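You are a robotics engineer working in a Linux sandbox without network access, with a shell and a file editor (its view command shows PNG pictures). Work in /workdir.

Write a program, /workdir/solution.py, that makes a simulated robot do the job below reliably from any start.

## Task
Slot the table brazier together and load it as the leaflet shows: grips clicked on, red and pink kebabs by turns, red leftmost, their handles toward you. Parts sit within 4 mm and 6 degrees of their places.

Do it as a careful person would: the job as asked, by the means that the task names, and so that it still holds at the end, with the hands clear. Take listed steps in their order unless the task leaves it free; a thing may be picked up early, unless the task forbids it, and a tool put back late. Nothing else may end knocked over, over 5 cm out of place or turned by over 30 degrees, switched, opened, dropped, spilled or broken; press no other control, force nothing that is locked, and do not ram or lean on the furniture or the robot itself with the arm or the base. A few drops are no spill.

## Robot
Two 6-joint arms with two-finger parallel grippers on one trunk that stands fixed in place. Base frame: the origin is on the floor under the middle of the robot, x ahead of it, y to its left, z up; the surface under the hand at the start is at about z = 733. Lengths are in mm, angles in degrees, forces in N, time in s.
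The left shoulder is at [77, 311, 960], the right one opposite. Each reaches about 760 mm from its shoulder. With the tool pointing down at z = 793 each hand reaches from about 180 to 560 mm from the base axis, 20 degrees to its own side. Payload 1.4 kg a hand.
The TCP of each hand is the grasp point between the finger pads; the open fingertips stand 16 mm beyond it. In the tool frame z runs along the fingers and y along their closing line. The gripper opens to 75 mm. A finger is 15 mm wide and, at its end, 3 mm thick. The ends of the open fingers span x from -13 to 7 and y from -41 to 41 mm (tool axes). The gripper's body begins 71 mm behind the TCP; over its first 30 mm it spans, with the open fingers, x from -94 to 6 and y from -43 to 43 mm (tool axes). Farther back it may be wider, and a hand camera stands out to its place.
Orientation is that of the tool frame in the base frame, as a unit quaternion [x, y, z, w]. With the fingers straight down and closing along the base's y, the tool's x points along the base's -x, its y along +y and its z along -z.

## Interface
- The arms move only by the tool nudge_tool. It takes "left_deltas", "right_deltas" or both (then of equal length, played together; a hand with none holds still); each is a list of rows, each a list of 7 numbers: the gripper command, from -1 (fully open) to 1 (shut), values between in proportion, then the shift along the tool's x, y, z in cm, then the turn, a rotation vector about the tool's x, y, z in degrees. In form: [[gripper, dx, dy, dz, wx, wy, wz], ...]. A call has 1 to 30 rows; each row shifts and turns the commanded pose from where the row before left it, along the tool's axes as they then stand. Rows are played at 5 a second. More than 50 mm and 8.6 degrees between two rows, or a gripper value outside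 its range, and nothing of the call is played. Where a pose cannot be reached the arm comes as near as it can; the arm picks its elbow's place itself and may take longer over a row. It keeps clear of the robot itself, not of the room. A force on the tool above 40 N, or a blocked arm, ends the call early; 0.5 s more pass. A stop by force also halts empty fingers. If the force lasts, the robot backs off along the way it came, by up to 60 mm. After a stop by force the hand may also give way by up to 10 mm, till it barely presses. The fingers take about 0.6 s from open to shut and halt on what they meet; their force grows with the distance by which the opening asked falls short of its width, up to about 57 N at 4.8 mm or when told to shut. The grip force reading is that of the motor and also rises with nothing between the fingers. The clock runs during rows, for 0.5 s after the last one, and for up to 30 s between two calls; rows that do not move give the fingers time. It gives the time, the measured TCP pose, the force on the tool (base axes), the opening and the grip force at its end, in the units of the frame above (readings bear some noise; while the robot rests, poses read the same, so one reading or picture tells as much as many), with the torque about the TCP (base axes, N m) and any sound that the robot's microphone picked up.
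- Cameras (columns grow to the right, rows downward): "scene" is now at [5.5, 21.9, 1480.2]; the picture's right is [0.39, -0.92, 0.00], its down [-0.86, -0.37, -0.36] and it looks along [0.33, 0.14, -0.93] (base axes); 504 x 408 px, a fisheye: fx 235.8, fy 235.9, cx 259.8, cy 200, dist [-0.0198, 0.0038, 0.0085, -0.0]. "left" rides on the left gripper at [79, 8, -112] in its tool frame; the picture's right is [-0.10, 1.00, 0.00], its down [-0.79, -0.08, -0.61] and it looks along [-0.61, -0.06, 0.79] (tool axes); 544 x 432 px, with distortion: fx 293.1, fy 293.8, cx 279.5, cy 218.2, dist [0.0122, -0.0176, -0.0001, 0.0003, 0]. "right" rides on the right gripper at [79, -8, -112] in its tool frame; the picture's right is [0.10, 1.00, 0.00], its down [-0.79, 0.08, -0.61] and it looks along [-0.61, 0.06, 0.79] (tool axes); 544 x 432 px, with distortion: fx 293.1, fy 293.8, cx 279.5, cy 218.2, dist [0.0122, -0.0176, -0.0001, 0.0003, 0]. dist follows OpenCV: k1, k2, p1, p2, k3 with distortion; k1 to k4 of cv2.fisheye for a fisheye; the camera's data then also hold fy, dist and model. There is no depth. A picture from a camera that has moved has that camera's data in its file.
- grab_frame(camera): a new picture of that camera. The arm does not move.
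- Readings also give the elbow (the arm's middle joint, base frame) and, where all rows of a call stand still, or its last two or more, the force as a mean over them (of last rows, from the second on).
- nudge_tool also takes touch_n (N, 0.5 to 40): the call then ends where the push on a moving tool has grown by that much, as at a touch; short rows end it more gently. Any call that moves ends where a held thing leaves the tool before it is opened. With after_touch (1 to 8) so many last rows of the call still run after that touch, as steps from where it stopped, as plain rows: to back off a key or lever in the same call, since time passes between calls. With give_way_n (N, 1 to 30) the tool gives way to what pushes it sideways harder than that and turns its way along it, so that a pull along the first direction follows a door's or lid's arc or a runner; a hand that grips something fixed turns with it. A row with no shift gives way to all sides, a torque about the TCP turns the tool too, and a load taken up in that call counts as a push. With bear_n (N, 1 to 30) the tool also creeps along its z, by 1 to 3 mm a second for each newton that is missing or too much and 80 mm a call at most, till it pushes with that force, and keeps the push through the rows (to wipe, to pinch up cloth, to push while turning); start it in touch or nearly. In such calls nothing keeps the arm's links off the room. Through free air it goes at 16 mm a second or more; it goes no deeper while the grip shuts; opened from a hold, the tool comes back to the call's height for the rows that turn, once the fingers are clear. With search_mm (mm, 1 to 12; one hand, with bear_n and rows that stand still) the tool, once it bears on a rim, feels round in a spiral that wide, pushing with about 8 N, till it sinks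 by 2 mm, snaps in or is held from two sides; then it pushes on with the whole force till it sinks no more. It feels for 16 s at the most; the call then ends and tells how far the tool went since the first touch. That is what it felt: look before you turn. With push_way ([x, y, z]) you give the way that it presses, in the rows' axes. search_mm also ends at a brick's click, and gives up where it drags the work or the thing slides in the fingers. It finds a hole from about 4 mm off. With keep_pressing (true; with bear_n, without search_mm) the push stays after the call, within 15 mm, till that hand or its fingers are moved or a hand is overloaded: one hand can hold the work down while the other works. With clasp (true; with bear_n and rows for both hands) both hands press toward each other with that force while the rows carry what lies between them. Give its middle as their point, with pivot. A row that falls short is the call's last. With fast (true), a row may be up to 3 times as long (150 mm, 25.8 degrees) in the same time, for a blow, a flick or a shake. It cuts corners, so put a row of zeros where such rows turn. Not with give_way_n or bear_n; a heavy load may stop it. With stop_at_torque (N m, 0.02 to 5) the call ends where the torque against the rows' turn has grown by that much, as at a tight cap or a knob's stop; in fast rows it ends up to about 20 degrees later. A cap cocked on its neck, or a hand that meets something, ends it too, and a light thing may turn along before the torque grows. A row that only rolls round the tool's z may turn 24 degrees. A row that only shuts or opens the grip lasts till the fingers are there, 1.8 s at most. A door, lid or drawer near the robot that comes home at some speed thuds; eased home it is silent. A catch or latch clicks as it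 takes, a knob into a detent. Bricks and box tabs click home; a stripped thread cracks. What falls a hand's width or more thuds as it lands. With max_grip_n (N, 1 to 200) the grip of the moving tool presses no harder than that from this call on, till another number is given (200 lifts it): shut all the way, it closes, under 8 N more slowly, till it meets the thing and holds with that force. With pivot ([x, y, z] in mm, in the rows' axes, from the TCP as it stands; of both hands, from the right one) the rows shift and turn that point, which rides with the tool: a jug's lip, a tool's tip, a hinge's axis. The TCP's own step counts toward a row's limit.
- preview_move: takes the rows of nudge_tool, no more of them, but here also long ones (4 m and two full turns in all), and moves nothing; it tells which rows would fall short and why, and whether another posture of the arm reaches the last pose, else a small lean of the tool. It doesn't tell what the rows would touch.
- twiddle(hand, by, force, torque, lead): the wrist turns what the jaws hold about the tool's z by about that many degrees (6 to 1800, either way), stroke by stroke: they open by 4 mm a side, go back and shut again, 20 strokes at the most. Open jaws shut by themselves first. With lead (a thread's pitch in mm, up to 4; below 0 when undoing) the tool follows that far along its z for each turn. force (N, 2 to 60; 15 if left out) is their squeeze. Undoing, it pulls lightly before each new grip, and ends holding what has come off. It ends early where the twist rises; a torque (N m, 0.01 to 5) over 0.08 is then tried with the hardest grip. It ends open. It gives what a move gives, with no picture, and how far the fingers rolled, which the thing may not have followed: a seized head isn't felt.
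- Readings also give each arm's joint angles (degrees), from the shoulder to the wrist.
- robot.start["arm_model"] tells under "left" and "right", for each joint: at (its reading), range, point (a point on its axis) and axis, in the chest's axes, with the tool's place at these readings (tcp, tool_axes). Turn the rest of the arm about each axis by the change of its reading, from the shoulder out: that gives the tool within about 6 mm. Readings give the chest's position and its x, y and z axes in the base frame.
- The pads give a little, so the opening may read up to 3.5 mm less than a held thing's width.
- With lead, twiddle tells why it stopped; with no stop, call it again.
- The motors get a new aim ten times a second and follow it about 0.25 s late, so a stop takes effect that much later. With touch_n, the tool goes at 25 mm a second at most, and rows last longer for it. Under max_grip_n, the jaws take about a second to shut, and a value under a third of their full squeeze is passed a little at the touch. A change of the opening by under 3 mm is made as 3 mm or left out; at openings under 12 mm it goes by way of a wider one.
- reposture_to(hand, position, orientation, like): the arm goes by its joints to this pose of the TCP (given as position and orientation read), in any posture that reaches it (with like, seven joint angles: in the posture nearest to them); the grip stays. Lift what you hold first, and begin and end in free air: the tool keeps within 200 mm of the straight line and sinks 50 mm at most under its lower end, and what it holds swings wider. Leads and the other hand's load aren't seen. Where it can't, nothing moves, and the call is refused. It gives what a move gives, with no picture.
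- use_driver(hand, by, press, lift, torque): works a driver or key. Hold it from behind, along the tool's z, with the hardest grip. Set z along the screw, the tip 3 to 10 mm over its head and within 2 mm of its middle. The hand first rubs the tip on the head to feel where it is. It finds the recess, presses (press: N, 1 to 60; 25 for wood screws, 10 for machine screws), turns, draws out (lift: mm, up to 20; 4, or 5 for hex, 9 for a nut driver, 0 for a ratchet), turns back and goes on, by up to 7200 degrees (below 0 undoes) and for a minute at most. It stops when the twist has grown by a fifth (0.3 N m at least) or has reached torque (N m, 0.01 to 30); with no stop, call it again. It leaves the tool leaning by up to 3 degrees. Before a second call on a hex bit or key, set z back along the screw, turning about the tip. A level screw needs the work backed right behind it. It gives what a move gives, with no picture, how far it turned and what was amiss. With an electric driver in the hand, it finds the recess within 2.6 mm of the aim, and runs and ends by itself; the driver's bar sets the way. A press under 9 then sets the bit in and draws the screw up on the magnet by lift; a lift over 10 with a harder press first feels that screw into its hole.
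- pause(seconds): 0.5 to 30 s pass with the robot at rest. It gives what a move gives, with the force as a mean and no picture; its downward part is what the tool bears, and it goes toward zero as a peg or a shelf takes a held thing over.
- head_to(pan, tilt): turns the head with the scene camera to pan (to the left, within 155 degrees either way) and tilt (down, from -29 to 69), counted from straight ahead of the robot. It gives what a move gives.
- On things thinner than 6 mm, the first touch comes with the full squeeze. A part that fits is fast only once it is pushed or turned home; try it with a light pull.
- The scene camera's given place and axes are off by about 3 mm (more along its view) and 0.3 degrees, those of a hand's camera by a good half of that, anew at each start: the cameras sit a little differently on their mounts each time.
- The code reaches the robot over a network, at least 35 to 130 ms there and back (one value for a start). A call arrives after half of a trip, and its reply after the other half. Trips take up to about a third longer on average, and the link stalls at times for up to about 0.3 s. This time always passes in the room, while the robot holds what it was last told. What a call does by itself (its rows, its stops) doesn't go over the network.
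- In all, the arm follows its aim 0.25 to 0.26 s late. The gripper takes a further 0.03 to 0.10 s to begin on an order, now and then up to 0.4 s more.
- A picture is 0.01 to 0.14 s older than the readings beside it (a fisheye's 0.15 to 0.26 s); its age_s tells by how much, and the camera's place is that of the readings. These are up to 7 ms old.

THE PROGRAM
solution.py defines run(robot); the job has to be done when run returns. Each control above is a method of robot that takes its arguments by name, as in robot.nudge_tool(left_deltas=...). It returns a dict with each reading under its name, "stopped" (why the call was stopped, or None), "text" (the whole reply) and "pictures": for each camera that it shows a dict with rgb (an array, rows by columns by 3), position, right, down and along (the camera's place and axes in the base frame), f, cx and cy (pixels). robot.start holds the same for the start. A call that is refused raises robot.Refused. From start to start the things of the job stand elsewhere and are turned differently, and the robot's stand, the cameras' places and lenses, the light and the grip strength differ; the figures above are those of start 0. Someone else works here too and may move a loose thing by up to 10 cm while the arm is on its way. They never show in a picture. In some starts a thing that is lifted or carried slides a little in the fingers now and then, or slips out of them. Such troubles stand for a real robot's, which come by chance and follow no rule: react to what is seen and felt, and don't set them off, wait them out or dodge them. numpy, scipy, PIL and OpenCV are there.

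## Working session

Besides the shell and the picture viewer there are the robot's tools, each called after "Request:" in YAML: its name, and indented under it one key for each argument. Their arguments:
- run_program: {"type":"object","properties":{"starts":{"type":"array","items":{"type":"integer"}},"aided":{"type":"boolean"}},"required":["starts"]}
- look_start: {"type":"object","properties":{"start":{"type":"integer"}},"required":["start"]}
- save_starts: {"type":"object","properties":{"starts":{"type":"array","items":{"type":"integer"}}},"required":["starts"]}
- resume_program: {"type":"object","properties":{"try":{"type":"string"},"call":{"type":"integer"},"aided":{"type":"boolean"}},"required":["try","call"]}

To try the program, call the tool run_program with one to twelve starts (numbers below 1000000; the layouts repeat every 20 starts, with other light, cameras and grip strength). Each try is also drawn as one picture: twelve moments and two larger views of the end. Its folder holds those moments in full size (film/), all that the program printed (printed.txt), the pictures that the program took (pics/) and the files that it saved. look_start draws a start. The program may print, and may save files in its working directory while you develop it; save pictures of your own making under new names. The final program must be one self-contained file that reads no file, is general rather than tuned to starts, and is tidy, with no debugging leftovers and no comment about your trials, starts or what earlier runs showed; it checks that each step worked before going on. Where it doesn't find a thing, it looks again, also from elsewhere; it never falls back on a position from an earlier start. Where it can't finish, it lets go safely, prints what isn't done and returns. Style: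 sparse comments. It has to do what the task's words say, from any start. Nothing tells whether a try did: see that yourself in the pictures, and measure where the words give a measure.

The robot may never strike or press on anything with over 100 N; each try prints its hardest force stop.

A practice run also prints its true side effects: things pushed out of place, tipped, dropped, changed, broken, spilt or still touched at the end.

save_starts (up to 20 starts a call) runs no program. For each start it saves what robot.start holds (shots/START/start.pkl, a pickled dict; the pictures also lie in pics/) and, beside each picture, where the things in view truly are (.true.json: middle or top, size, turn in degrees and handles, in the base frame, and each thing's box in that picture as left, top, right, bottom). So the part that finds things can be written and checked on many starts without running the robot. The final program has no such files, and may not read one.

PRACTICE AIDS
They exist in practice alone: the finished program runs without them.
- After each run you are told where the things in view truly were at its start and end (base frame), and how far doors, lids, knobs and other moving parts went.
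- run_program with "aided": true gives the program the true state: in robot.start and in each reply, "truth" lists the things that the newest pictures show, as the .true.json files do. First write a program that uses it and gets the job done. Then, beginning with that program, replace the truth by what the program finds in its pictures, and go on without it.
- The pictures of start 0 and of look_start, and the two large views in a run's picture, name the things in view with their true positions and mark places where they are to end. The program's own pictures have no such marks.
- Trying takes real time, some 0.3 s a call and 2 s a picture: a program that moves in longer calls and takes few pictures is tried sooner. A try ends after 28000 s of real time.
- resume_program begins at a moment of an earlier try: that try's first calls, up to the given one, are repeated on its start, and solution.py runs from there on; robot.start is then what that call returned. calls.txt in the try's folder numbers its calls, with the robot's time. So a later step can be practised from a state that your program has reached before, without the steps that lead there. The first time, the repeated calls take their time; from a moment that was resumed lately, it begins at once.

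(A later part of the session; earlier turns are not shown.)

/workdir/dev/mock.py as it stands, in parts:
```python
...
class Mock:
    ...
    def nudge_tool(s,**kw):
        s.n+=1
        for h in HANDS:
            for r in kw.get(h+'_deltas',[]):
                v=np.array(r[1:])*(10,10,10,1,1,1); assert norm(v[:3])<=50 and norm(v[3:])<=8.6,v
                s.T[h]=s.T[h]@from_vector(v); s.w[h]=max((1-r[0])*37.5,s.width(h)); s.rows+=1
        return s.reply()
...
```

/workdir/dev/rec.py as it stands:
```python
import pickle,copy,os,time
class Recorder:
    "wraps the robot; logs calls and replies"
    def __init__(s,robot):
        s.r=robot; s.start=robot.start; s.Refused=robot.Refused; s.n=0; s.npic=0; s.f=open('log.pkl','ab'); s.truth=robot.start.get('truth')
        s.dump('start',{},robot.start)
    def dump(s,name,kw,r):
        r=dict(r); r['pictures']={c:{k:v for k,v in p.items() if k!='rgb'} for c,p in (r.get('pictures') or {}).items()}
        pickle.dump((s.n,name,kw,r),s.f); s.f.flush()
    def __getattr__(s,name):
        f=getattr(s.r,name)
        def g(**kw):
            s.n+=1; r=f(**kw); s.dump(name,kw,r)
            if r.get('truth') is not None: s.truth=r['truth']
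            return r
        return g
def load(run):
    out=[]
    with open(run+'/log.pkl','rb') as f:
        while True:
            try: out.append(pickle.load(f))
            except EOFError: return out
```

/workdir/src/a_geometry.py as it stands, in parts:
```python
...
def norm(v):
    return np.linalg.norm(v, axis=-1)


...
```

Request:
resume_program:
  try: "089_start337"
  call: 566

```text
start 337: the program ran to its end; ended at 955 s after 13 calls; force stops 0; side effects: none; picture: runs/094_start337/film.png
truly, at the start (base frame, mm): brazier base middle [491.0, 90.0, 747.0], turned -86.0 degrees; brazier end plate middle [586.0, 415.0, 768.0], turned 89.0 degrees; notched side plate middle [390.0, 430.0, 776.0], turned -90.0 degrees; brazier end plate middle [666.0, 442.0, 744.0], turned -91.0 degrees; notched side plate middle [445.0, 430.0, 776.0], turned -90.0 degrees; coal grate middle [283.0, 458.0, 749.0], turned 71.0 degrees; charcoal briquette middle [303.0, 169.0, 749.0], turned 125.0 degrees; charcoal briquette middle [253.0, 55.0, 749.0], turned 5.0 degrees; lamb cube kebab middle [447.0, -130.0, 751.0], turned -90.0 degrees; minced kebab middle [447.0, -224.0, 751.0], turned -90.0 degrees; lamb cube kebab middle [447.0, -177.0, 751.0], turned -90.0 degrees; minced kebab middle [448.0, -365.0, 751.0], turned -90.0 degrees; lamb cube kebab middle [448.0, -318.0, 751.0], turned -90.0 degrees; minced kebab middle [448.0, -271.0, 751.0], turned -90.0 degrees; wooden carrying grip middle [240.0, -21.0, 739.0], turned 140.0 degrees; wooden carrying grip middle [241.0, -164.0, 739.0], turned 149.0 degrees
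truly, at the end (base frame, mm): brazier base middle [479.0, 89.0, 747.0], turned -86.0 degrees; brazier end plate middle [469.0, 211.0, 803.0], turned 4.0 degrees; notched side plate middle [413.0, 84.0, 809.0], turned 94.0 degrees; brazier end plate middle [487.0, -32.0, 804.0], turned -176.0 degrees; notched side plate middle [542.0, 94.0, 809.0], turned 94.0 degrees; coal grate middle [479.0, 90.0, 791.0], turned 94.0 degrees; charcoal briquette middle [473.0, 158.0, 795.0], turned 94.0 degrees; charcoal briquette middle [483.0, 22.0, 795.0], turned -86.0 degrees; lamb cube kebab middle [438.0, 182.0, 839.0], turned -85.0 degrees; minced kebab middle [448.0, -224.0, 751.0], turned -90.0 degrees; lamb cube kebab middle [448.0, 31.0, 839.0], turned -86.0 degrees; minced kebab middle [448.0, -365.0, 751.0], turned -90.0 degrees; lamb cube kebab middle [444.0, 105.0, 839.0], turned -86.0 degrees; minced kebab middle [448.0, -271.0, 751.0], turned -90.0 degrees; wooden carrying grip middle [487.0, -31.0, 863.0], turned 4.0 degrees; wooden carrying grip middle [469.0, 211.0, 863.0], turned -176.0 degrees
DAMAGE 5 [[23.0, 3.5, 1.2, 0.0], [23.0, 4.4, 1.2, 0.0], [23.0, 4.3, 1.3, 0.0], [22.0, 6.0, 1.6, 1.0]]
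22.8 3 6 [(22.0, 1), (22.7, 1), (23.0, 3), (24.1, 1)] F 3.1 8.9 t 1.2 1.6 contact [np.float64(27.4), np.float64(25.3), np.float64(25.9), np.float64(25.9), np.float64(26.0)]
```

```bash
cd /workdir; cat > solution.py <<'EOF'
import numpy as np
def run(robot):
    def rows(w, f, hand='right'):
        r=robot.nudge_tool(**{hand+'_deltas':[[1 - w / 37.5, 0, 0, 0, 0, 0, 0]]}, max_grip_n=f)
        return r[hand+"_grip_width"], r[hand+"_gripper_force"], r['clock'], bool(r['stopped'])
    for f in (1,2,3,5,7,9,200):
        o=[]
        for w in (0,22.8):
            t0=rows(70,f,'left')[2]; a,b,t,s=rows(w,f,'left'); o.append((a,round(t-t0,1)))
        print('air',f,o)
    r=robot.nudge_tool(right_deltas=[[1-32/37.5,0.18,0,-0.24,0,0,0],[1-32/37.5,0,0,0,0,0,0]]); print(robot.start['right_position'],r['right_position'])
    for w,f,n in [(0,1,12),(0,2,12),(0,3,12),(0,4,12),(22.8,4,12),(23.8,200,12),(22.8,200,12),(0,4,3)]:
        out=[]
        for k in range(n):
            t0=rows(32,f)[2]
            a,b,t,s=rows(w,f); out.append('%.1f/%.1f/%.1f%s'%(a,b,t-t0,'!'*s))
        print(w,f,' '.join(out))
    rows(32,4)
EOF
```

```text
(no output)
```

Request:
resume_program:
  try: "089_start337"
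  call: 566

```text
start 337: the program ran to its end; ended at 1191 s after 204 calls; force stops 0; side effects: none; picture: runs/095_start337/film.png
truly, at the start (base frame, mm): brazier base middle [491.0, 90.0, 747.0], turned -86.0 degrees; brazier end plate middle [586.0, 415.0, 768.0], turned 89.0 degrees; notched side plate middle [390.0, 430.0, 776.0], turned -90.0 degrees; brazier end plate middle [666.0, 442.0, 744.0], turned -91.0 degrees; notched side plate middle [445.0, 430.0, 776.0], turned -90.0 degrees; coal grate middle [283.0, 458.0, 749.0], turned 71.0 degrees; charcoal briquette middle [303.0, 169.0, 749.0], turned 125.0 degrees; charcoal briquette middle [253.0, 55.0, 749.0], turned 5.0 degrees; lamb cube kebab middle [447.0, -130.0, 751.0], turned -90.0 degrees; minced kebab middle [447.0, -224.0, 751.0], turned -90.0 degrees; lamb cube kebab middle [447.0, -177.0, 751.0], turned -90.0 degrees; minced kebab middle [448.0, -365.0, 751.0], turned -90.0 degrees; lamb cube kebab middle [448.0, -318.0, 751.0], turned -90.0 degrees; minced kebab middle [448.0, -271.0, 751.0], turned -90.0 degrees; wooden carrying grip middle [240.0, -21.0, 739.0], turned 140.0 degrees; wooden carrying grip middle [241.0, -164.0, 739.0], turned 149.0 degrees
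truly, at the end (base frame, mm): brazier base middle [479.0, 89.0, 747.0], turned -86.0 degrees; brazier end plate middle [469.0, 211.0, 803.0], turned 4.0 degrees; notched side plate middle [413.0, 84.0, 809.0], turned 94.0 degrees; brazier end plate middle [487.0, -32.0, 804.0], turned -176.0 degrees; notched side plate middle [542.0, 94.0, 809.0], turned 94.0 degrees; coal grate middle [479.0, 90.0, 791.0], turned 94.0 degrees; charcoal briquette middle [473.0, 158.0, 795.0], turned 94.0 degrees; charcoal briquette middle [483.0, 22.0, 795.0], turned -86.0 degrees; lamb cube kebab middle [438.0, 182.0, 839.0], turned -85.0 degrees; minced kebab middle [451.0, -223.0, 751.0], turned -90.0 degrees; lamb cube kebab middle [448.0, 31.0, 839.0], turned -86.0 degrees; minced kebab middle [448.0, -365.0, 751.0], turned -90.0 degrees; lamb cube kebab middle [444.0, 105.0, 839.0], turned -86.0 degrees; minced kebab middle [448.0, -271.0, 751.0], turned -90.0 degrees; wooden carrying grip middle [487.0, -31.0, 863.0], turned 4.0 degrees; wooden carrying grip middle [469.0, 211.0, 863.0], turned -176.0 degrees
air 1 [(0.0, 5.0), (21.2, 3.8)]
air 2 [(0.0, 5.0), (21.2, 3.8)]
air 3 [(0.0, 5.0), (22.0, 3.6)]
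air 5 [(0.0, 4.9), (24.1, 3.7)]
air 7 [(0.0, 4.9), (22.0, 3.5)]
air 9 [(0.0, 4.9), (24.1, 3.7)]
air 200 [(0.0, 1.1), (22.3, 1.1)]
[437.8, -225.8, 750.6] [435.2, -225.4, 750.0]
0 1 25.2/1.8/1.3 25.9/2.1/1.1 26.3/2.6/0.9 25.6/1.9/1.1 24.8/1.9/1.1 25.2/1.8/1.1 25.6/1.2/1.1 24.8/1.6/1.3 25.2/2.3/1.1 26.3/1.1/1.1 25.9/3.2/1.2 25.2/1.9/1.2
0 2 26.3/0.2/1.2 24.8/2.0/1.2 25.2/2.2/1.2 25.6/2.6/1.2 24.8/1.9/1.2 25.2/2.1/1.1 26.6/1.0/0.9 24.8/1.9/1.1 25.2/1.6/1.1 25.6/1.9/1.1 24.8/2.7/1.1 25.2/2.1/1.1
0 3 24.1/3.0/1.3 25.2/1.7/1.1 22.0/6.9/1.7 23.4/3.0/1.0 23.8/2.1/1.1 23.8/2.6/0.9 23.4/3.2/1.3 23.0/3.5/1.1 23.0/3.8/1.1 23.8/2.7/1.3 22.0/6.8/1.2 22.7/4.0/1.2
0 4 22.7/4.8/1.4 22.7/3.6/1.4 23.4/3.9/1.0 22.7/9.7/1.2 22.7/4.2/1.4 23.4/3.3/1.0 23.0/3.0/1.4 23.0/4.1/1.3 23.8/2.1/1.2 23.4/2.8/1.0 23.0/3.9/1.6 23.0/3.5/1.6
22.8 4 23.0/3.7/1.5! 22.7/4.0/1.2 22.7/4.1/1.3! 22.7/4.8/1.1 22.7/4.8/1.1 22.7/4.3/1.2 22.7/4.4/1.1 22.7/4.1/1.3! 22.7/4.1/1.1 22.7/4.4/1.1 22.7/4.2/1.1 22.7/4.0/1.2
23.8 200 24.1/2.4/1.0 22.7/5.2/1.2 24.1/2.1/1.0 22.7/4.7/1.2 24.1/2.5/1.0 22.7/4.5/1.2! 24.1/2.1/1.0 22.7/4.6/0.9! 24.1/2.5/0.9 22.3/5.9/1.0! 22.7/4.0/1.1 24.1/2.5/0.9
22.8 200 22.0/5.6/0.9! 22.0/5.8/1.0! 22.0/6.4/1.1! 23.4/3.2/1.0 22.0/6.1/1.0! 21.6/6.6/1.0! 23.0/3.4/0.9 22.0/5.8/1.0! 22.0/6.5/1.3! 23.4/2.9/0.9 23.0/4.1/1.1! 21.6/7.2/1.0!
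0 4 22.7/4.2/1.1 22.7/4.7/1.1 22.7/4.4/1.2
```

```bash
cd /workdir/dev; cat > t111.py <<'EOF'
import sys,glob,numpy as np
from rec import load
from collections import Counter
tot=Counter()
for run in sorted(glob.glob('/workdir/runs/*')):
    try: L=[x for x in load(run) if x[1] in('nudge_tool','pause')]
    except Exception as e: continue
    for i,(n,name,kw,r) in enumerate(L):
        for h in ('left','right'):
            rows=kw.get(h+'_deltas')
            if rows and 'max_grip_n' in kw and (abs(rows[0][0]-(1-22.8/37.5))<1e-3 or rows[0][0]>0.99 and kw['max_grip_n']<5.9):
                seq=[]
                for x in L[i:]:
                    rr=x[2].get(h+'_deltas')
                    if rr and abs(rr[0][0]-rows[0][0])>1e-3: break
                    seq.append((x[3][h+'_grip_width'],x[3][h+'_gripper_force'],bool(x[3]['stopped'])))
                s=np.array(seq); f=float(kw['max_grip_n'])
                tot[f]+=1
                if s[:,0].min()<21.5 or s[:,2].any() or s[:,1].min()<0.8:
                    print(run.split('/')[-1],n,f,' '.join('%.1f/%.1f%s'%(a,b,'!'*int(c)) for a,b,c in seq[:14]))
print(tot)
EOF
python3 t111.py
```

```text
035_start36 486 4.0 23.3/5.6 23.3/5.3 0.0/4.7! 0.0/4.9
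044_start76 498 4.0 23.4/4.4 11.5/0.0! 0.0/0.1
046_start50 493 4.0 23.2/3.6 23.2/3.4 8.2/0.1! 0.8/0.0
046_start50 517 4.0 23.1/4.0 21.1/6.4 21.1/6.4 0.0/0.0! 0.0/0.1
046_start50 541 4.0 19.3/7.4 19.5/7.3 19.5/7.8 19.5/7.9 19.5/7.8 19.5/7.5 19.3/7.9 19.5/8.5
053_start67 641 4.0 23.0/4.7 23.0/4.6 5.9/0.0! 0.0/12.5
055_start211 497 4.0 23.8/4.3 23.8/3.3 2.6/0.1! 0.0/45.3 0.0/45.1
055_start214 408 4.0 22.7/4.7 22.5/4.7 0.0/37.0! 0.0/37.6 0.0/37.3
059_start220 510 4.0 24.0/2.6 21.3/6.3
059_start220 581 4.0 0.0/11.5
059_start221 636 4.0 23.7/4.2 24.2/0.7
059_start221 707 4.0 23.1/3.7 23.2/3.7 0.0/6.0! 0.0/6.0 0.0/6.7
059_start224 594 4.0 24.0/2.5 24.0/2.4 24.0/2.9 24.0/3.1 24.0/3.0 24.0/2.3 19.7/6.4 19.7/7.1 19.7/7.0 19.7/6.5 19.7/6.7 19.7/6.7 19.7/6.3 19.7/6.4
060_start214 433 4.0 21.6/9.6 21.0/7.2 21.0/7.2 21.0/7.1 21.0/6.8 21.0/6.8 21.0/6.9 21.0/7.0
062_start230 567 4.0 21.6/8.2 21.4/6.9 21.4/7.0 21.4/7.5 21.4/7.3 21.4/7.5 21.4/7.3 21.4/7.5 21.4/7.3 21.4/6.9
070_start311 544 4.0 13.5/4.9 13.5/4.3 13.6/5.3 13.5/4.8 13.5/4.4
072_start311 543 1.5 14.1/2.7 14.0/2.8 14.1/2.7 14.1/3.6 14.0/2.8
072_start311 558 1.5 13.3/7.1 9.7/4.5 9.8/4.3 9.7/4.5
072_start311 572 1.5 10.1/3.2 10.1/2.6 10.1/3.1 10.1/3.2 10.1/3.1 10.1/3.2 10.1/2.3
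072_start311 588 1.5 10.5/1.8 10.5/1.7 10.5/2.1 10.5/1.8 10.5/1.7 10.5/2.3
072_start311 607 2.5 14.1/3.1 14.1/3.1 14.1/2.9 14.1/3.5
072_start311 620 2.5 13.8/3.7 13.8/4.0 13.9/4.0 13.8/3.3 13.9/3.8 13.9/4.3 13.9/4.0
072_start311 638 2.5 13.8/3.9 13.8/3.6 13.8/3.8 13.8/4.1 13.8/4.1
072_start311 652 2.5 13.8/4.6 13.8/4.1 13.8/3.7 13.8/4.1 13.8/4.1
072_start311 665 4.0 14.2/2.6 14.3/2.9 14.2/2.7 14.2/2.8 14.3/2.9 14.3/2.7 14.2/2.5
072_start311 681 4.0 12.3/9.3 5.7/7.2 6.4/8.1 6.4/7.3 6.4/7.5 6.4/7.8 6.4/7.9
072_start311 697 4.0 6.2/44.3 6.4/8.0 6.4/8.3 6.4/8.2 6.4/7.5 6.4/8.7
072_start311 713 4.0 5.3/59.0 6.4/6.5 6.5/6.2 6.5/6.3 6.5/6.8 6.5/7.0 6.5/6.6
078_start401 604 4.0 23.8/2.9 23.8/2.9 23.8/2.8 23.8/3.3 23.8/3.3 23.8/3.6 21.0/13.0! 19.0/4.8 19.0/5.5 19.0/5.3 19.0/5.4 19.0/5.1 19.0/5.8
078_start402 468 4.0 21.9/8.7 21.9/8.7 21.9/8.3 21.9/8.5 21.9/8.8 21.9/7.9 21.9/9.0 17.4/15.7 18.1/7.8
078_start412 587 4.0 21.8/5.9 20.3/6.7 20.3/7.1 20.3/7.1 20.3/6.9 20.3/7.0 20.3/7.3 20.3/6.7 20.3/7.0 20.3/7.3 20.3/7.1
078_start415 587 4.0 22.9/3.7 22.9/4.5 0.0/27.7! 0.0/27.5 0.0/28.0
082_start402 403 4.0 15.8/2.6 15.8/3.1 15.8/2.9 15.8/2.9 15.8/2.5
082_start402 446 4.0 15.4/7.8 15.4/7.1 15.4/7.2 15.4/7.2
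082_start402 485 4.0 12.6/3.7 13.0/6.5 13.0/6.5 13.0/6.2 13.0/6.2
082_start402 526 4.0 14.4/2.6 14.5/2.9 14.4/1.9 7.5/19.2
082_start402 564 4.0 14.2/2.7 14.2/3.2 14.2/2.7
083_start402 381 4.0 15.4/7.1 15.4/7.2 15.4/6.9
083_start402 447 4.0 15.4/7.1 15.4/6.8 15.4/7.2 15.4/6.4
083_start402 464 4.0 15.4/8.0 15.4/7.8 15.4/8.6 15.4/8.4 15.4/7.8
084_start420 496 4.0 24.2/2.2 14.8/0.2 0.0/11.2!
084_start420 522 4.0 17.2/3.5 17.2/3.3 17.2/4.0 17.2/3.8 17.2/3.5 17.2/3.8 17.2/4.2 17.2/3.6 17.2/2.9 17.2/3.0
084_start420 550 4.0 16.8/3.9
084_start420 563 4.0 17.6/2.4 17.6/3.2 17.6/3.0 17.6/2.9 17.6/2.9 17.6/2.6 17.6/3.0 17.6/3.1 17.6/3.2
084_start420 590 4.0 16.4/10.9
084_start420 603 4.0 16.8/10.4
084_start420 617 4.0 16.8/4.2
084_start420 631 4.0 17.2/3.0 17.2/2.8 17.2/3.1 17.2/3.3 17.2/2.7 17.2/3.1 17.2/3.1 17.2/3.0
084_start420 658 4.0 16.8/3.6
084_start420 671 4.0 17.2/3.4 17.2/3.0 17.2/3.6 17.2/3.7 17.2/3.7 17.2/3.3 17.2/3.3 17.2/3.3 17.2/3.5 17.2/3.5 17.2/3.2
084_start420 700 4.0 17.2/4.0 17.2/3.5 17.2/3.8 17.2/3.2 17.2/3.7 17.2/3.5 17.2/3.4 17.2/3.6 17.2/3.5 17.2/3.3
084_start420 728 4.0 15.6/11.4
084_start420 741 4.0 15.2/21.3
084_start420 754 4.0 16.8/2.9
084_start428 534 4.0 25.4/2.5 0.0/0.1! 0.0/0.1 0.0/0.1
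084_start429 650 4.0 15.5/7.0 15.5/7.1 15.5/6.5 15.5/6.6 15.5/6.5
084_start429 686 4.0 21.6/8.2 21.2/7.4 21.2/7.2 21.2/8.2 21.2/7.4 21.2/7.7 21.2/7.6 21.2/7.3 21.2/7.2 21.2/7.7 21.2/8.2 21.2/8.1
084_start430 411 4.0 22.4/6.9 22.4/6.6 6.0/0.1! 0.0/11.2 0.0/11.0
088_start432 604 200.0 21.8/7.2! 21.8/7.6 21.8/7.7 21.8/6.9 21.8/7.2 21.8/7.2 21.8/7.0 21.8/7.9 21.8/7.1 21.8/7.1 21.8/7.8 21.8/7.1
088_start432 630 200.0 20.5/8.9 22.4/0.0 22.4/0.0 22.4/0.1 22.4/0.0 22.4/0.1
088_start432 652 200.0 22.1/4.4! 22.1/4.0 22.1/3.8 22.1/4.1 22.1/4.4 22.1/3.9 22.1/3.3 22.1/3.6 22.1/3.9 22.1/4.2
088_start432 676 200.0 21.8/3.9! 21.8/3.8 21.8/4.0 21.8/4.0 21.8/4.3 21.8/4.4 21.8/4.4 21.8/3.5 21.8/4.5 21.8/4.1 21.8/4.1
088_start433 489 200.0 22.5/5.9! 22.5/5.9 22.5/5.6 22.5/6.1 22.5/5.7 22.5/5.3 22.5/5.5 22.5/5.8
088_start434 451 200.0 22.6/6.6! 22.6/5.6 22.6/5.1 22.6/5.5 22.6/5.7 22.6/5.9 22.6/5.4 22.6/5.9 22.6/5.7 22.6/5.5 22.6/5.6
088_start435 569 200.0 22.5/5.2! 22.5/5.3 22.5/5.8 22.5/6.0 22.5/5.3 22.5/6.2 22.5/6.1 22.5/6.2
088_start436 517 200.0 21.8/5.8! 21.8/6.3 21.8/5.8 21.8/6.0 21.8/5.8 21.8/6.4 21.8/6.3 21.8/6.2 21.8/6.1 21.8/6.7
088_start437 534 200.0 21.8/7.3! 21.8/7.5 21.8/7.1 21.8/6.9 21.8/6.8 21.8/7.4 21.8/7.2 21.8/7.3 21.8/6.8 21.8/7.2
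088_start437 557 200.0 21.6/7.1! 21.6/7.1 21.6/6.3 21.6/6.8 21.6/6.8 21.6/6.4 21.6/5.9 21.6/6.8 21.6/6.8
088_start438 546 200.0 22.6/6.8! 22.6/6.4 22.6/6.9 22.6/6.7 22.6/6.8 22.6/6.6 22.6/6.8 22.6/7.1 22.6/7.0 22.6/6.6 22.6/7.0 22.6/7.2
088_start440 511 200.0 22.3/6.2! 22.3/4.9 22.3/5.6 22.3/6.0 22.3/5.8 22.3/5.6 22.3/6.1 22.3/5.4 22.3/5.9 22.3/5.5
088_start440 534 200.0 21.7/6.1! 21.7/6.1 21.7/6.5 21.7/6.3 21.7/6.2 21.7/6.4 21.7/6.2 21.7/6.1 21.7/6.1 21.7/6.1
088_start441 553 200.0 21.9/7.0! 21.9/6.9 21.9/6.5 21.9/6.7 21.9/7.3 21.9/6.6 21.9/6.4 21.9/6.6 21.9/6.6
088_start441 576 200.0 21.8/6.7! 21.8/7.0 21.9/7.6 21.9/7.1 21.9/6.8 21.9/6.8 21.8/6.6 21.8/7.2
088_start441 602 200.0 21.8/6.1! 21.8/6.5 21.8/6.0 21.8/5.7 21.8/6.4 21.8/6.5 21.8/6.0 21.8/6.6 21.8/5.8 21.8/5.8 21.8/6.4
Counter({4.0: 309, 200.0: 37, 1.5: 4, 2.5: 4, 3.0: 2, 5.5: 1})
```

```bash
cd /workdir; cat > dev/probe_close.py <<'EOF'
import numpy as np
from collections import Counter
TESTS=[(22.8,2,120),(22.8,3,200),(22.8,4,200),(22.8,6,150),(22.8,200,200)]
def run(robot):
    def rows(w, f):
        r=robot.nudge_tool(right_deltas=[[1 - w / 37.5, 0, 0, 0, 0, 0, 0]], max_grip_n=f)
        return r["right_grip_width"], r["right_gripper_force"], r['clock'], bool(r['stopped'])
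    for w,f,n in TESTS:
        out=[]
        for k in range(n):
            t0=rows(32,f)[2]
            a,b,t,s=rows(w,f); out.append((a,b,t-t0,s))
            if k>2 and all(x[0]+x[1]/1.5<24.3 for x in out[-3:]): print('DAMAGE',k,np.round(out[-6:],1).tolist()); break
        o=np.array(out)
        print(w,f,len(o),sorted(Counter(o[:,0].tolist()).items()),'stops',o[:,3].sum(),'F',np.percentile(o[:,1],[0,5,50,95,100]).round(1),'t',o[:,2].min().round(1),o[:,2].max().round(1),'contact',[float(round(np.median(x),1)) for x in np.array_split(o[:,0]+o[:,1]/1.5,min(8,len(o)))],flush=True)
        if len(o)<n: break
    rows(32,4)
EOF
cp dev/probe_close.py solution.py
```

```text
(no output)
```

Request:
resume_program:
  try: "089_start337"
  call: 566

```text
start 337: the program ran to its end; ended at 1058 s after 113 calls; force stops 0; side effects: mangal minced broken; picture: runs/096_start337/film.png
truly, at the start (base frame, mm): brazier base middle [491.0, 90.0, 747.0], turned -86.0 degrees; brazier end plate middle [586.0, 415.0, 768.0], turned 89.0 degrees; notched side plate middle [390.0, 430.0, 776.0], turned -90.0 degrees; brazier end plate middle [666.0, 442.0, 744.0], turned -91.0 degrees; notched side plate middle [445.0, 430.0, 776.0], turned -90.0 degrees; coal grate middle [283.0, 458.0, 749.0], turned 71.0 degrees; charcoal briquette middle [303.0, 169.0, 749.0], turned 125.0 degrees; charcoal briquette middle [253.0, 55.0, 749.0], turned 5.0 degrees; lamb cube kebab middle [447.0, -130.0, 751.0], turned -90.0 degrees; minced kebab middle [447.0, -224.0, 751.0], turned -90.0 degrees; lamb cube kebab middle [447.0, -177.0, 751.0], turned -90.0 degrees; minced kebab middle [448.0, -365.0, 751.0], turned -90.0 degrees; lamb cube kebab middle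 [448.0, -318.0, 751.0], turned -90.0 degrees; minced kebab middle [448.0, -271.0, 751.0], turned -90.0 degrees; wooden carrying grip middle [240.0, -21.0, 739.0], turned 140.0 degrees; wooden carrying grip middle [241.0, -164.0, 739.0], turned 149.0 degrees
truly, at the end (base frame, mm): brazier base middle [479.0, 89.0, 747.0], turned -86.0 degrees; brazier end plate middle [469.0, 211.0, 803.0], turned 4.0 degrees; notched side plate middle [413.0, 84.0, 809.0], turned 94.0 degrees; brazier end plate middle [487.0, -32.0, 804.0], turned -176.0 degrees; notched side plate middle [542.0, 94.0, 809.0], turned 94.0 degrees; coal grate middle [479.0, 90.0, 791.0], turned 94.0 degrees; charcoal briquette middle [473.0, 158.0, 795.0], turned 94.0 degrees; charcoal briquette middle [483.0, 22.0, 795.0], turned -86.0 degrees; lamb cube kebab middle [438.0, 182.0, 839.0], turned -85.0 degrees; minced kebab middle [449.0, -224.0, 751.0], turned -90.0 degrees; lamb cube kebab middle [448.0, 31.0, 839.0], turned -86.0 degrees; minced kebab middle [448.0, -365.0, 751.0], turned -90.0 degrees; lamb cube kebab middle [444.0, 105.0, 839.0], turned -86.0 degrees; minced kebab middle [448.0, -271.0, 751.0], turned -90.0 degrees; wooden carrying grip middle [487.0, -31.0, 863.0], turned 4.0 degrees; wooden carrying grip middle [469.0, 211.0, 863.0], turned -176.0 degrees
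DAMAGE 55 [[24.8, 1.6, 1.1, 0.0], [21.6, 7.2, 1.6, 1.0], [24.8, 1.3, 1.2, 0.0], [23.0, 0.1, 1.4, 1.0], [22.0, 0.0, 1.1, 0.0], [22.0, 0.1, 1.1, 0.0]]
22.8 2 56 [(21.6, 1), (22.0, 4), (22.7, 1), (23.0, 1), (23.8, 2), (24.8, 9), (25.2, 9), (25.6, 9), (25.9, 13), (26.3, 4), (26.6, 3)] stops 5.0 F [0.  0.9 2.2 4.4 7.2] t 0.9 1.8 contact [27.5, 27.3, 27.1, 27.1, 27.2, 26.9, 25.6, 25.7]
```

```bash
cd /workdir; cat > dev/probe_close.py <<'EOF'
import numpy as np, pickle
METHODS=[(3.7,4),(3.7,200),(3.7,6.5),(3.0,200)]
RAISE=(0,4,4)
ROUNDS=10
def run(robot):
    log=[]
    def rows(w, f):
        r=robot.nudge_tool(right_deltas=[[1 - w / 37.5, 0, 0, 0, 0, 0, 0]], max_grip_n=f)
        return r["right_grip_width"], r["right_gripper_force"], r['clock'], bool(r['stopped']), r['right_position']
    def move(d,w):
        d=np.array(d)/10; n=int(np.linalg.norm(d)/1.5)+1
        t=np.array([-0.79*d[0]-0.613*d[2],d[1],0.613*d[0]-0.79*d[2]])/n
        return np.array(robot.nudge_tool(right_deltas=[[1-w/37.5,*t,0,0,0]]*n+[[1-w/37.5,0,0,0,0,0,0]],max_grip_n=200)['right_position'])
    p0=np.array(robot.start['right_position'])
    for kb,(dy,up) in enumerate(zip((0,-47,-141),RAISE)):
        goal=p0+(0,dy,up)
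        if kb or up:
            p=move((0,0,40),42); p=move(goal+(0,0,40)-p,42); p=move(goal+(0,0,8)-p,42); p=move(goal-p,42); p=move(0.7*(goal-p),42)
            print('at',p-goal); robot.grab_frame(camera='right')
        c=26.5
        for b in range(ROUNDS*len(METHODS)):
            m=(b+kb)%len(METHODS); d,f=METHODS[m]; out=[]
            for k in range(10):
                _,_,t0,_,p=rows(c+5.5,f)
                if np.linalg.norm(goal-p)>2: move(0.8*(goal-p),c+5.5); t0+=0.9
                a,F,t,s,p=rows(c-d,f); out.append((a,F,t-t0,s)); log.append((kb,b,m,c,a,F,t-t0,s,*p))
                if k>0 and all(x[0]+x[1]/1.5<c-2.2 for x in out[-2:]):
                    new=[]
                    for _ in range(3):
                        rows(c+3,3); a,F,*_=rows(0,3); new.append(a+F/1.5)
                    print('DAMAGE kebab',kb,'block',b,METHODS[m],k,np.round(out[-3:],1).tolist(),'->',np.round(new,1),flush=True)
                    c=float(np.median(new)); break
            if c<15: break
        L=np.array(log); L=L[L[:,0]==kb]
        for m,me in enumerate(METHODS):
            o=L[L[:,2]==m]
            if len(o): print(kb,me,len(o),'stops',o[:,7].sum(),'F',np.percentile(o[:,5],[0,5,50,95,100]).round(1))
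        pickle.dump(log,open('close.pk','wb'))
    rows(32,4)
EOF
cp dev/probe_close.py solution.py
```

```text
(no output)
```

Request:
resume_program:
  try: "089_start337"
  call: 566

```text
start 337: the program ran to its end; ended at 2181 s after 1196 calls; force stops 0; side effects: mangal minced broken; mangal minced broken; mangal minced broken; picture: runs/097_start337/film.png
truly, at the start (base frame, mm): brazier base middle [491.0, 90.0, 747.0], turned -86.0 degrees; brazier end plate middle [586.0, 415.0, 768.0], turned 89.0 degrees; notched side plate middle [390.0, 430.0, 776.0], turned -90.0 degrees; brazier end plate middle [666.0, 442.0, 744.0], turned -91.0 degrees; notched side plate middle [445.0, 430.0, 776.0], turned -90.0 degrees; coal grate middle [283.0, 458.0, 749.0], turned 71.0 degrees; charcoal briquette middle [303.0, 169.0, 749.0], turned 125.0 degrees; charcoal briquette middle [253.0, 55.0, 749.0], turned 5.0 degrees; lamb cube kebab middle [447.0, -130.0, 751.0], turned -90.0 degrees; minced kebab middle [447.0, -224.0, 751.0], turned -90.0 degrees; lamb cube kebab middle [447.0, -177.0, 751.0], turned -90.0 degrees; minced kebab middle [448.0, -365.0, 751.0], turned -90.0 degrees; lamb cube kebab middle [448.0, -318.0, 751.0], turned -90.0 degrees; minced kebab middle [448.0, -271.0, 751.0], turned -90.0 degrees; wooden carrying grip middle [240.0, -21.0, 739.0], turned 140.0 degrees; wooden carrying grip middle [241.0, -164.0, 739.0], turned 149.0 degrees
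truly, at the end (base frame, mm): brazier base middle [479.0, 89.0, 747.0], turned -86.0 degrees; brazier end plate middle [469.0, 211.0, 803.0], turned 4.0 degrees; notched side plate middle [413.0, 84.0, 809.0], turned 94.0 degrees; brazier end plate middle [487.0, -32.0, 804.0], turned -176.0 degrees; notched side plate middle [542.0, 94.0, 809.0], turned 94.0 degrees; coal grate middle [479.0, 90.0, 791.0], turned 94.0 degrees; charcoal briquette middle [473.0, 158.0, 795.0], turned 94.0 degrees; charcoal briquette middle [483.0, 22.0, 795.0], turned -86.0 degrees; lamb cube kebab middle [438.0, 182.0, 839.0], turned -85.0 degrees; minced kebab middle [455.0, -225.0, 751.0], turned -90.0 degrees; lamb cube kebab middle [448.0, 31.0, 839.0], turned -86.0 degrees; minced kebab middle [470.0, -370.0, 751.0], turned -92.0 degrees; lamb cube kebab middle [444.0, 105.0, 839.0], turned -86.0 degrees; minced kebab middle [472.0, -275.0, 751.0], turned -92.0 degrees; wooden carrying grip middle [487.0, -31.0, 863.0], turned 4.0 degrees; wooden carrying grip middle [469.0, 211.0, 863.0], turned -176.0 degrees
DAMAGE kebab 0 block 5 (3.7, 200) 9 [[23.0, 3.9, 1.0, 1.0], [23.8, 0.2, 1.8, 1.0], [23.0, 1.9, 1.0, 0.0]] -> [24.1 24.4 26.7]
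DAMAGE kebab 0 block 8 (3.7, 4) 4 [[20.9, 3.7, 1.1, 0.0], [14.8, 9.4, 1.6, 1.0], [20.2, 0.0, 1.2, 0.0]] -> [19.1 18.3 18.6]
DAMAGE kebab 0 block 13 (3.7, 200) 7 [[15.1, 4.3, 0.7, 0.0], [15.1, 0.0, 1.1, 1.0], [15.1, 0.0, 1.0, 0.0]] -> [14.9 14.8 14.8]
0 (3.7, 4) 35 stops 6.0 F [0.  3.2 4.4 6.4 9.4]
0 (3.7, 200) 38 stops 20.0 F [0.  0.2 4.6 8.2 9.1]
0 (3.7, 6.5) 30 stops 4.0 F [2.9 3.3 4.4 6.3 9.8]
0 (3.0, 200) 30 stops 16.0 F [1.8 2.1 4.2 8.8 9.1]
at [ 0.2 -0.5 -0.5]
DAMAGE kebab 1 block 7 (3.7, 4) 4 [[15.8, 17.2, 1.4, 1.0], [22.3, 0.0, 1.2, 0.0], [22.3, 0.0, 1.2, 0.0]] -> [20.9 20.9 22.5]
DAMAGE kebab 1 block 10 (3.0, 200) 3 [[18.0, 4.2, 1.1, 1.0], [18.0, 0.1, 1.3, 1.0], [18.0, 0.0, 0.9, 0.0]] -> [19.5 19.6 19.3]
DAMAGE kebab 1 block 11 (3.7, 4) 1 [[15.1, 0.8, 1.2, 0.0], [15.1, 1.0, 1.1, 0.0]] -> [15.6 19.9 18.8]
DAMAGE kebab 1 block 12 (3.7, 200) 1 [[15.1, 0.7, 0.9, 0.0], [15.1, 0.7, 0.9, 0.0]] -> [16.  15.8 15.4]
DAMAGE kebab 1 block 30 (3.0, 200) 8 [[11.5, 5.5, 1.1, 0.0], [12.6, 1.5, 1.0, 1.0], [12.6, 0.1, 1.2, 0.0]] -> [21.1 43.  42.8]
DAMAGE kebab 1 block 31 (3.7, 4) 1 [[38.2, 0.1, 1.2, 0.0], [38.2, 0.1, 1.2, 0.0]] -> [8.3 8.2 8.2]
1 (3.7, 4) 59 stops 15.0 F [ 0.   0.1  3.5  7.5 17.2]
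1 (3.7, 200) 72 stops 43.0 F [ 0.2  1.6  6.2 17.  44.6]
1 (3.7, 6.5) 80 stops 18.0 F [ 2.1  2.5  4.2 10.5 15. ]
1 (3.0, 200) 73 stops 31.0 F [0.  0.1 2.2 6.5 7. ]
at [ 1.  -0.2  0.2]
DAMAGE kebab 2 block 9 (3.0, 200) 6 [[23.8, 2.1, 0.9, 0.0], [23.4, 0.0, 1.6, 1.0], [23.4, 0.1, 0.8, 0.0]] -> [23.4 20.6 23.8]
DAMAGE kebab 2 block 10 (3.7, 4) 3 [[19.1, 3.3, 1.4, 0.0], [19.4, 1.2, 1.2, 0.0], [19.4, 1.5, 1.1, 0.0]] -> [25.7 22.3 23.2]
DAMAGE kebab 2 block 11 (3.7, 200) 1 [[19.4, 2.0, 1.0, 1.0], [19.8, 1.6, 0.9, 0.0]] -> [20.3 20.5 25.9]
DAMAGE kebab 2 block 12 (3.7, 6.5) 6 [[17.3, 12.2, 1.4, 0.0], [15.8, 0.1, 1.2, 0.0], [15.8, 0.2, 1.2, 0.0]] -> [20.3 15.1 34. ]
DAMAGE kebab 2 block 13 (3.0, 200) 1 [[16.9, 0.0, 0.9, 0.0], [16.9, 0.0, 0.9, 0.0]] -> [25.1 25.2 14.7]
DAMAGE kebab 2 block 14 (3.7, 4) 1 [[20.9, 0.2, 1.2, 0.0], [20.9, 0.1, 1.2, 0.0]] -> [14.5 14.4 23.8]
2 (3.7, 4) 26 stops 2.0 F [0.1 0.4 3.2 4.1 4.2]
2 (3.7, 200) 22 stops 11.0 F [1.6 2.  4.  6.8 6.8]
2 (3.7, 6.5) 37 stops 13.0 F [ 0.1  2.4  4.2 13.9 14.1]
2 (3.0, 200) 29 stops 13.0 F [0.  0.  3.  5.9 7.8]
```

```bash
cd /workdir; cat > solution.py <<'EOF'
import numpy as np, pickle
def run(robot):
    def T(d): 
        d=np.array(d)/10; return np.array([-0.79*d[0]-0.613*d[2],d[1],0.613*d[0]-0.79*d[2]])
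    def say(r): return "%.1f/%.1f%s" % (r["right_grip_width"], r["right_gripper_force"], "!" if r["stopped"] else "")
    def rows(R, f=200):
        return robot.nudge_tool(right_deltas=[[1 - w / 37.5, *T(d), 0, 0, 0] for w,d in R], **({'max_grip_n':f} if f else {}))
    Z=(0,0,0)
    def move(d,w,step=15):
        n=int(np.linalg.norm(d)/step)+1
        return rows([(w,np.array(d)/n)]*n+[(w,Z)],0)
    pos=lambda r: np.array(r['right_position'])
    p0=pos(robot.start)
    for name,R,f in [('shift',[(22.8,(0.3,0,0)),(22.8,(-0.3,0,0))],0),('shift4',[(22.8,(0.3,0,0)),(22.8,(-0.3,0,0))]*2,4)]:
        out=[]
        for k in range(16):
            t=rows([(32,Z)],f)['clock']; r=rows(R,f); out.append(say(r)+'/%.1f'%(r['clock']-t))
        print(name,*out)
    r=rows([(42,Z)])
    goal=p0+(0,-47,2)
    r=move((0,0,40),42); r=move(goal+(0,0,40)-pos(r),42)
    for k in range(14):
        g=goal+(0,(0,1,-1,2,-2)[k%5]*(k>3),0)
        r=move(g+(0,0,26)-pos(r),32); r=move(0.7*(g+(0,0,26)-pos(r)),32); r=rows([(22.8,Z)]); a=say(r); F0=r['right_wrist_force'][2]
        r=move((0,0,-13),22.8,4); b=say(r); F1=r['right_wrist_force'][2]; 
        r=move((0,0,-13),22.8,4); c=say(r); F2=r['right_wrist_force'][2]; d=pos(r)-g
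        if k<2: robot.grab_frame(camera='right')
        r=move((0,0,15),22.8); e=say(r)
        if k<2: robot.grab_frame(camera='right')
        r=move((0,0,-13),22.8); r=rows([(32,Z)])
        print('wedge',(g-goal)[1],a,b,c,e,F0,F1,F2,d.round(1))
        goal[1]=pos(r)[1]
EOF
```

```text
(no output)
```

Request:
resume_program:
  try: "089_start337"
  call: 566

```text
start 337: the program ran to its end; ended at 1149 s after 183 calls; force stops 0; side effects: mangal minced broken; picture: runs/098_start337/film.png
truly, at the start (base frame, mm): brazier base middle [491.0, 90.0, 747.0], turned -86.0 degrees; brazier end plate middle [586.0, 415.0, 768.0], turned 89.0 degrees; notched side plate middle [390.0, 430.0, 776.0], turned -90.0 degrees; brazier end plate middle [666.0, 442.0, 744.0], turned -91.0 degrees; notched side plate middle [445.0, 430.0, 776.0], turned -90.0 degrees; coal grate middle [283.0, 458.0, 749.0], turned 71.0 degrees; charcoal briquette middle [303.0, 169.0, 749.0], turned 125.0 degrees; charcoal briquette middle [253.0, 55.0, 749.0], turned 5.0 degrees; lamb cube kebab middle [447.0, -130.0, 751.0], turned -90.0 degrees; minced kebab middle [447.0, -224.0, 751.0], turned -90.0 degrees; lamb cube kebab middle [447.0, -177.0, 751.0], turned -90.0 degrees; minced kebab middle [448.0, -365.0, 751.0], turned -90.0 degrees; lamb cube kebab middle [448.0, -318.0, 751.0], turned -90.0 degrees; minced kebab middle [448.0, -271.0, 751.0], turned -90.0 degrees; wooden carrying grip middle [240.0, -21.0, 739.0], turned 140.0 degrees; wooden carrying grip middle [241.0, -164.0, 739.0], turned 149.0 degrees
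truly, at the end (base frame, mm): brazier base middle [479.0, 89.0, 747.0], turned -86.0 degrees; brazier end plate middle [469.0, 211.0, 803.0], turned 4.0 degrees; notched side plate middle [413.0, 84.0, 809.0], turned 94.0 degrees; brazier end plate middle [487.0, -32.0, 804.0], turned -176.0 degrees; notched side plate middle [542.0, 94.0, 809.0], turned 94.0 degrees; coal grate middle [479.0, 90.0, 791.0], turned 94.0 degrees; charcoal briquette middle [473.0, 158.0, 795.0], turned 94.0 degrees; charcoal briquette middle [483.0, 22.0, 795.0], turned -86.0 degrees; lamb cube kebab middle [438.0, 182.0, 839.0], turned -85.0 degrees; minced kebab middle [448.0, -224.0, 751.0], turned -90.0 degrees; lamb cube kebab middle [448.0, 31.0, 839.0], turned -86.0 degrees; minced kebab middle [448.0, -365.0, 751.0], turned -90.0 degrees; lamb cube kebab middle [444.0, 105.0, 839.0], turned -86.0 degrees; minced kebab middle [478.0, -270.0, 750.0], turned -90.0 degrees; wooden carrying grip middle [487.0, -31.0, 863.0], turned 4.0 degrees; wooden carrying grip middle [469.0, 211.0, 863.0], turned -176.0 degrees
shift 20.9/6.8!/1.1 15.5/15.6!/1.5 23.0/0.1/1.1 23.0/0.0/1.1 23.0/0.0/1.1 23.0/0.1/1.1 23.0/0.0/1.1 23.0/0.0/1.2 23.0/0.0/1.1 23.0/0.1/1.1 23.0/0.0/1.2 23.0/0.0/1.2 23.0/0.0/1.2 23.0/0.1/1.2 23.0/0.1/1.2 23.0/0.1/1.5
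shift4 22.0/0.1/1.7 22.0/0.0/1.7 23.0/0.1/1.5 23.0/0.0/1.7 22.0/0.0/1.8 22.0/0.1/1.8 22.0/0.1/1.8 22.0/0.1/1.8 22.0/0.1/1.7 23.0/0.0/1.5 22.0/0.1/1.7 22.0/0.0/1.7 22.0/0.0/1.7 22.0/0.0/1.7 22.0/0.1/1.7 22.0/0.0/1.7
wedge 0.0 23.0/0.0 23.0/1.1 22.7/2.4 22.3/0.3 1.1 6.0 10.4 [15.9  1.4 10.6]
wedge 0.0 22.7/0.0 23.0/1.1 23.4/3.5 23.0/0.9! -2.9 5.3 8.1 [14.1  1.9 10.1]
wedge 0.0 23.0/0.0 23.0/0.3 23.0/0.1 23.0/0.1 -2.9 3.9 3.8 [9.  1.1 6.4]
wedge 0.0 23.0/0.1 23.0/0.1 23.0/0.1 23.0/0.0 -2.9 0.5 2.6 [ 0.  -0.8  1.2]
wedge -2.0 23.0/0.0 23.0/0.0 23.0/0.0 23.0/0.1 -3.2 3.0 2.4 [-0.7 -0.3  0.3]
wedge 0.0 23.0/0.1 23.0/0.0 23.0/0.1 23.0/0.0 -2.4 1.6 3.5 [-0.1 -0.1  0.2]
wedge 1.0 23.0/0.0 23.0/0.0 23.0/0.0 23.0/0.1 0.7 1.4 1.7 [-0.4 -0.5  0.2]
wedge -1.0 23.0/0.1 23.0/0.1 23.0/0.1 23.0/0.1 -1.4 2.2 2.3 [-1.3  0.   0. ]
wedge 2.0 23.0/0.0 23.0/0.0 23.0/0.2 23.0/0.1 -3.5 1.7 1.7 [ 0.2 -0.3  0.5]
wedge -2.0 23.0/0.0 23.0/0.0 23.0/0.0 23.0/0.1 -2.2 2.3 2.5 [ 0.  -1.2  0.6]
wedge 0.0 23.0/0.1 23.0/0.0 23.0/0.1 23.0/0.1 -3.6 1.4 3.1 [-0.2 -0.6  0.9]
wedge 1.0 23.0/0.1 23.0/0.0 23.0/0.0 23.0/0.0 -2.7 3.0 3.4 [-0.3 -0.2  0.3]
wedge -1.0 23.0/0.1 23.0/0.1 23.0/0.0 23.0/0.1 -1.9 2.6 2.5 [0.2 0.3 0.7]
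wedge 2.0 23.0/0.1 23.0/0.1 23.0/0.2 23.0/0.1 -2.7 2.5 2.8 [-0.2 -0.3  0.1]
```

```bash
cd /workdir; cat > solution.py <<'EOF'
import numpy as np, pickle
def run(robot):
    def say(r): return "%.1f/%.1f%s" % (r["right_grip_width"], r["right_gripper_force"], "!" if r["stopped"] else "")
    def rows(w, f):
        return robot.nudge_tool(right_deltas=[[1 - w / 37.5, 0,0,0, 0, 0, 0]], max_grip_n=f)
    for name,first,second in [('E19.8',19.8,None),('E18',18,None),('D',0,(3.2,4)),('C',0,(1,4)),('B',0,(0.3,200))]:
        out=[]
        for k in range(16):
            rows(32,4); r=rows(first,4); s=say(r)
            if second: s+='>'+say(rows(r['right_grip_width']-second[0],second[1]))
            out.append(s)
        print(name,*out)
    rows(32,4)
EOF
```

```text
(no output)
```

Request:
resume_program:
  try: "089_start337"
  call: 566

```text
start 337: the program ran to its end; ended at 1191 s after 209 calls; force stops 0; side effects: mangal minced broken; picture: runs/099_start337/film.png
truly, at the start (base frame, mm): brazier base middle [491.0, 90.0, 747.0], turned -86.0 degrees; brazier end plate middle [586.0, 415.0, 768.0], turned 89.0 degrees; notched side plate middle [390.0, 430.0, 776.0], turned -90.0 degrees; brazier end plate middle [666.0, 442.0, 744.0], turned -91.0 degrees; notched side plate middle [445.0, 430.0, 776.0], turned -90.0 degrees; coal grate middle [283.0, 458.0, 749.0], turned 71.0 degrees; charcoal briquette middle [303.0, 169.0, 749.0], turned 125.0 degrees; charcoal briquette middle [253.0, 55.0, 749.0], turned 5.0 degrees; lamb cube kebab middle [447.0, -130.0, 751.0], turned -90.0 degrees; minced kebab middle [447.0, -224.0, 751.0], turned -90.0 degrees; lamb cube kebab middle [447.0, -177.0, 751.0], turned -90.0 degrees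; minced kebab middle [448.0, -365.0, 751.0], turned -90.0 degrees; lamb cube kebab middle [448.0, -318.0, 751.0], turned -90.0 degrees; minced kebab middle [448.0, -271.0, 751.0], turned -90.0 degrees; wooden carrying grip middle [240.0, -21.0, 739.0], turned 140.0 degrees; wooden carrying grip middle [241.0, -164.0, 739.0], turned 149.0 degrees
truly, at the end (base frame, mm): brazier base middle [479.0, 89.0, 747.0], turned -86.0 degrees; brazier end plate middle [469.0, 211.0, 803.0], turned 4.0 degrees; notched side plate middle [413.0, 84.0, 809.0], turned 94.0 degrees; brazier end plate middle [487.0, -32.0, 804.0], turned -176.0 degrees; notched side plate middle [542.0, 94.0, 809.0], turned 94.0 degrees; coal grate middle [479.0, 90.0, 791.0], turned 94.0 degrees; charcoal briquette middle [473.0, 158.0, 795.0], turned 94.0 degrees; charcoal briquette middle [483.0, 22.0, 795.0], turned -86.0 degrees; lamb cube kebab middle [438.0, 182.0, 839.0], turned -85.0 degrees; minced kebab middle [451.0, -225.0, 751.0], turned -90.0 degrees; lamb cube kebab middle [448.0, 31.0, 839.0], turned -86.0 degrees; minced kebab middle [448.0, -365.0, 751.0], turned -90.0 degrees; lamb cube kebab middle [444.0, 105.0, 839.0], turned -86.0 degrees; minced kebab middle [448.0, -271.0, 751.0], turned -90.0 degrees; wooden carrying grip middle [487.0, -31.0, 863.0], turned 4.0 degrees; wooden carrying grip middle [469.0, 211.0, 863.0], turned -176.0 degrees
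E19.8 23.0/5.3 24.1/3.3 23.0/5.6 23.4/4.4 23.4/4.5 23.4/4.6 24.1/3.3 23.4/4.7 23.4/4.4 23.4/4.6 23.4/3.7 22.0/6.7 23.0/4.3 23.0/3.9 23.0/4.1 23.0/4.4
E18 23.8/2.3 22.7/4.8 22.7/3.9 22.7/4.1 23.0/4.4 23.8/3.2 22.7/3.9 21.6/7.0 23.4/3.2 23.0/3.4 23.0/4.1 22.7/3.3 22.7/3.4 22.7/3.9 22.7/3.5 22.7/3.4
D 22.7/4.1>22.7/3.6 22.3/3.8>22.3/3.6 21.2/8.3>20.9/6.6 22.7/2.8>22.7/3.2 22.7/3.2>22.7/3.2 23.0/3.1>23.0/2.0 23.0/2.4>23.0/2.5 21.6/10.6>20.5/7.5 20.2/8.9>20.2/7.8 20.2/8.6>19.8/8.2 20.9/4.4>20.9/5.1 19.8/8.9>19.8/8.6 19.1/9.1>16.2/3.3 11.9/5.9>11.5/5.8 10.4/20.8>10.1/27.7 10.1/31.4>10.1/31.5
C 11.5/5.1>11.5/5.0 11.5/5.0>11.5/5.2 10.4/16.7>9.4/59.9 11.5/5.3>11.5/4.9 12.2/3.2>12.2/3.2 11.9/4.0>11.9/3.6 11.9/2.6>10.1/19.6! 11.5/5.5>11.5/5.6 11.9/3.5>11.9/2.7 11.5/6.4>11.5/5.9 11.5/5.0>11.5/5.6 11.5/5.3>11.5/5.1 13.0/1.7>12.2/2.8 11.5/5.3>11.5/5.4 10.4/16.3>9.4/59.6 11.5/5.0>11.5/5.6
B 10.4/16.2>11.2/8.6 11.5/5.9>11.5/6.1 11.9/3.5>11.9/3.5 11.5/6.7>11.5/6.2 11.5/5.8>11.5/5.5 11.5/4.7>11.5/5.5 10.1/39.4>11.2/7.4 11.5/5.7>11.5/5.5 11.9/3.5>11.9/3.3 11.9/4.5>11.5/4.7 10.8/14.9>11.5/5.3 11.5/4.8>11.5/4.9 10.4/16.6>10.4/16.9 11.9/3.7>11.9/2.6 11.5/4.0>11.5/4.4 10.4/15.2>11.2/7.8
```

```bash
cd /workdir; cat > solution.py <<'EOF'
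import numpy as np, pickle
def run(robot):
    def say(r): return "%.1f/%.1f%s" % (r["right_grip_width"], r["right_gripper_force"], "!" if r["stopped"] else "")
    def rows(w, f):
        return robot.nudge_tool(right_deltas=[[1 - w / 37.5, 0,0,0, 0, 0, 0]], max_grip_n=f)
    for name,f,second in [('B3',3,(0.4,200)),('B2.5',2.5,(0.7,200)),('B3.5',3.5,(0.4,200))]:
        out=[]
        for k in range(24):
            rows(32,f); r=rows(0,f); s=say(r)
            if second: s+='>'+say(rows(r['right_grip_width']-second[0],second[1]))
            out.append(s)
        print(name,*out)
    rows(32,4)
EOF
```

```text
(no output)
```

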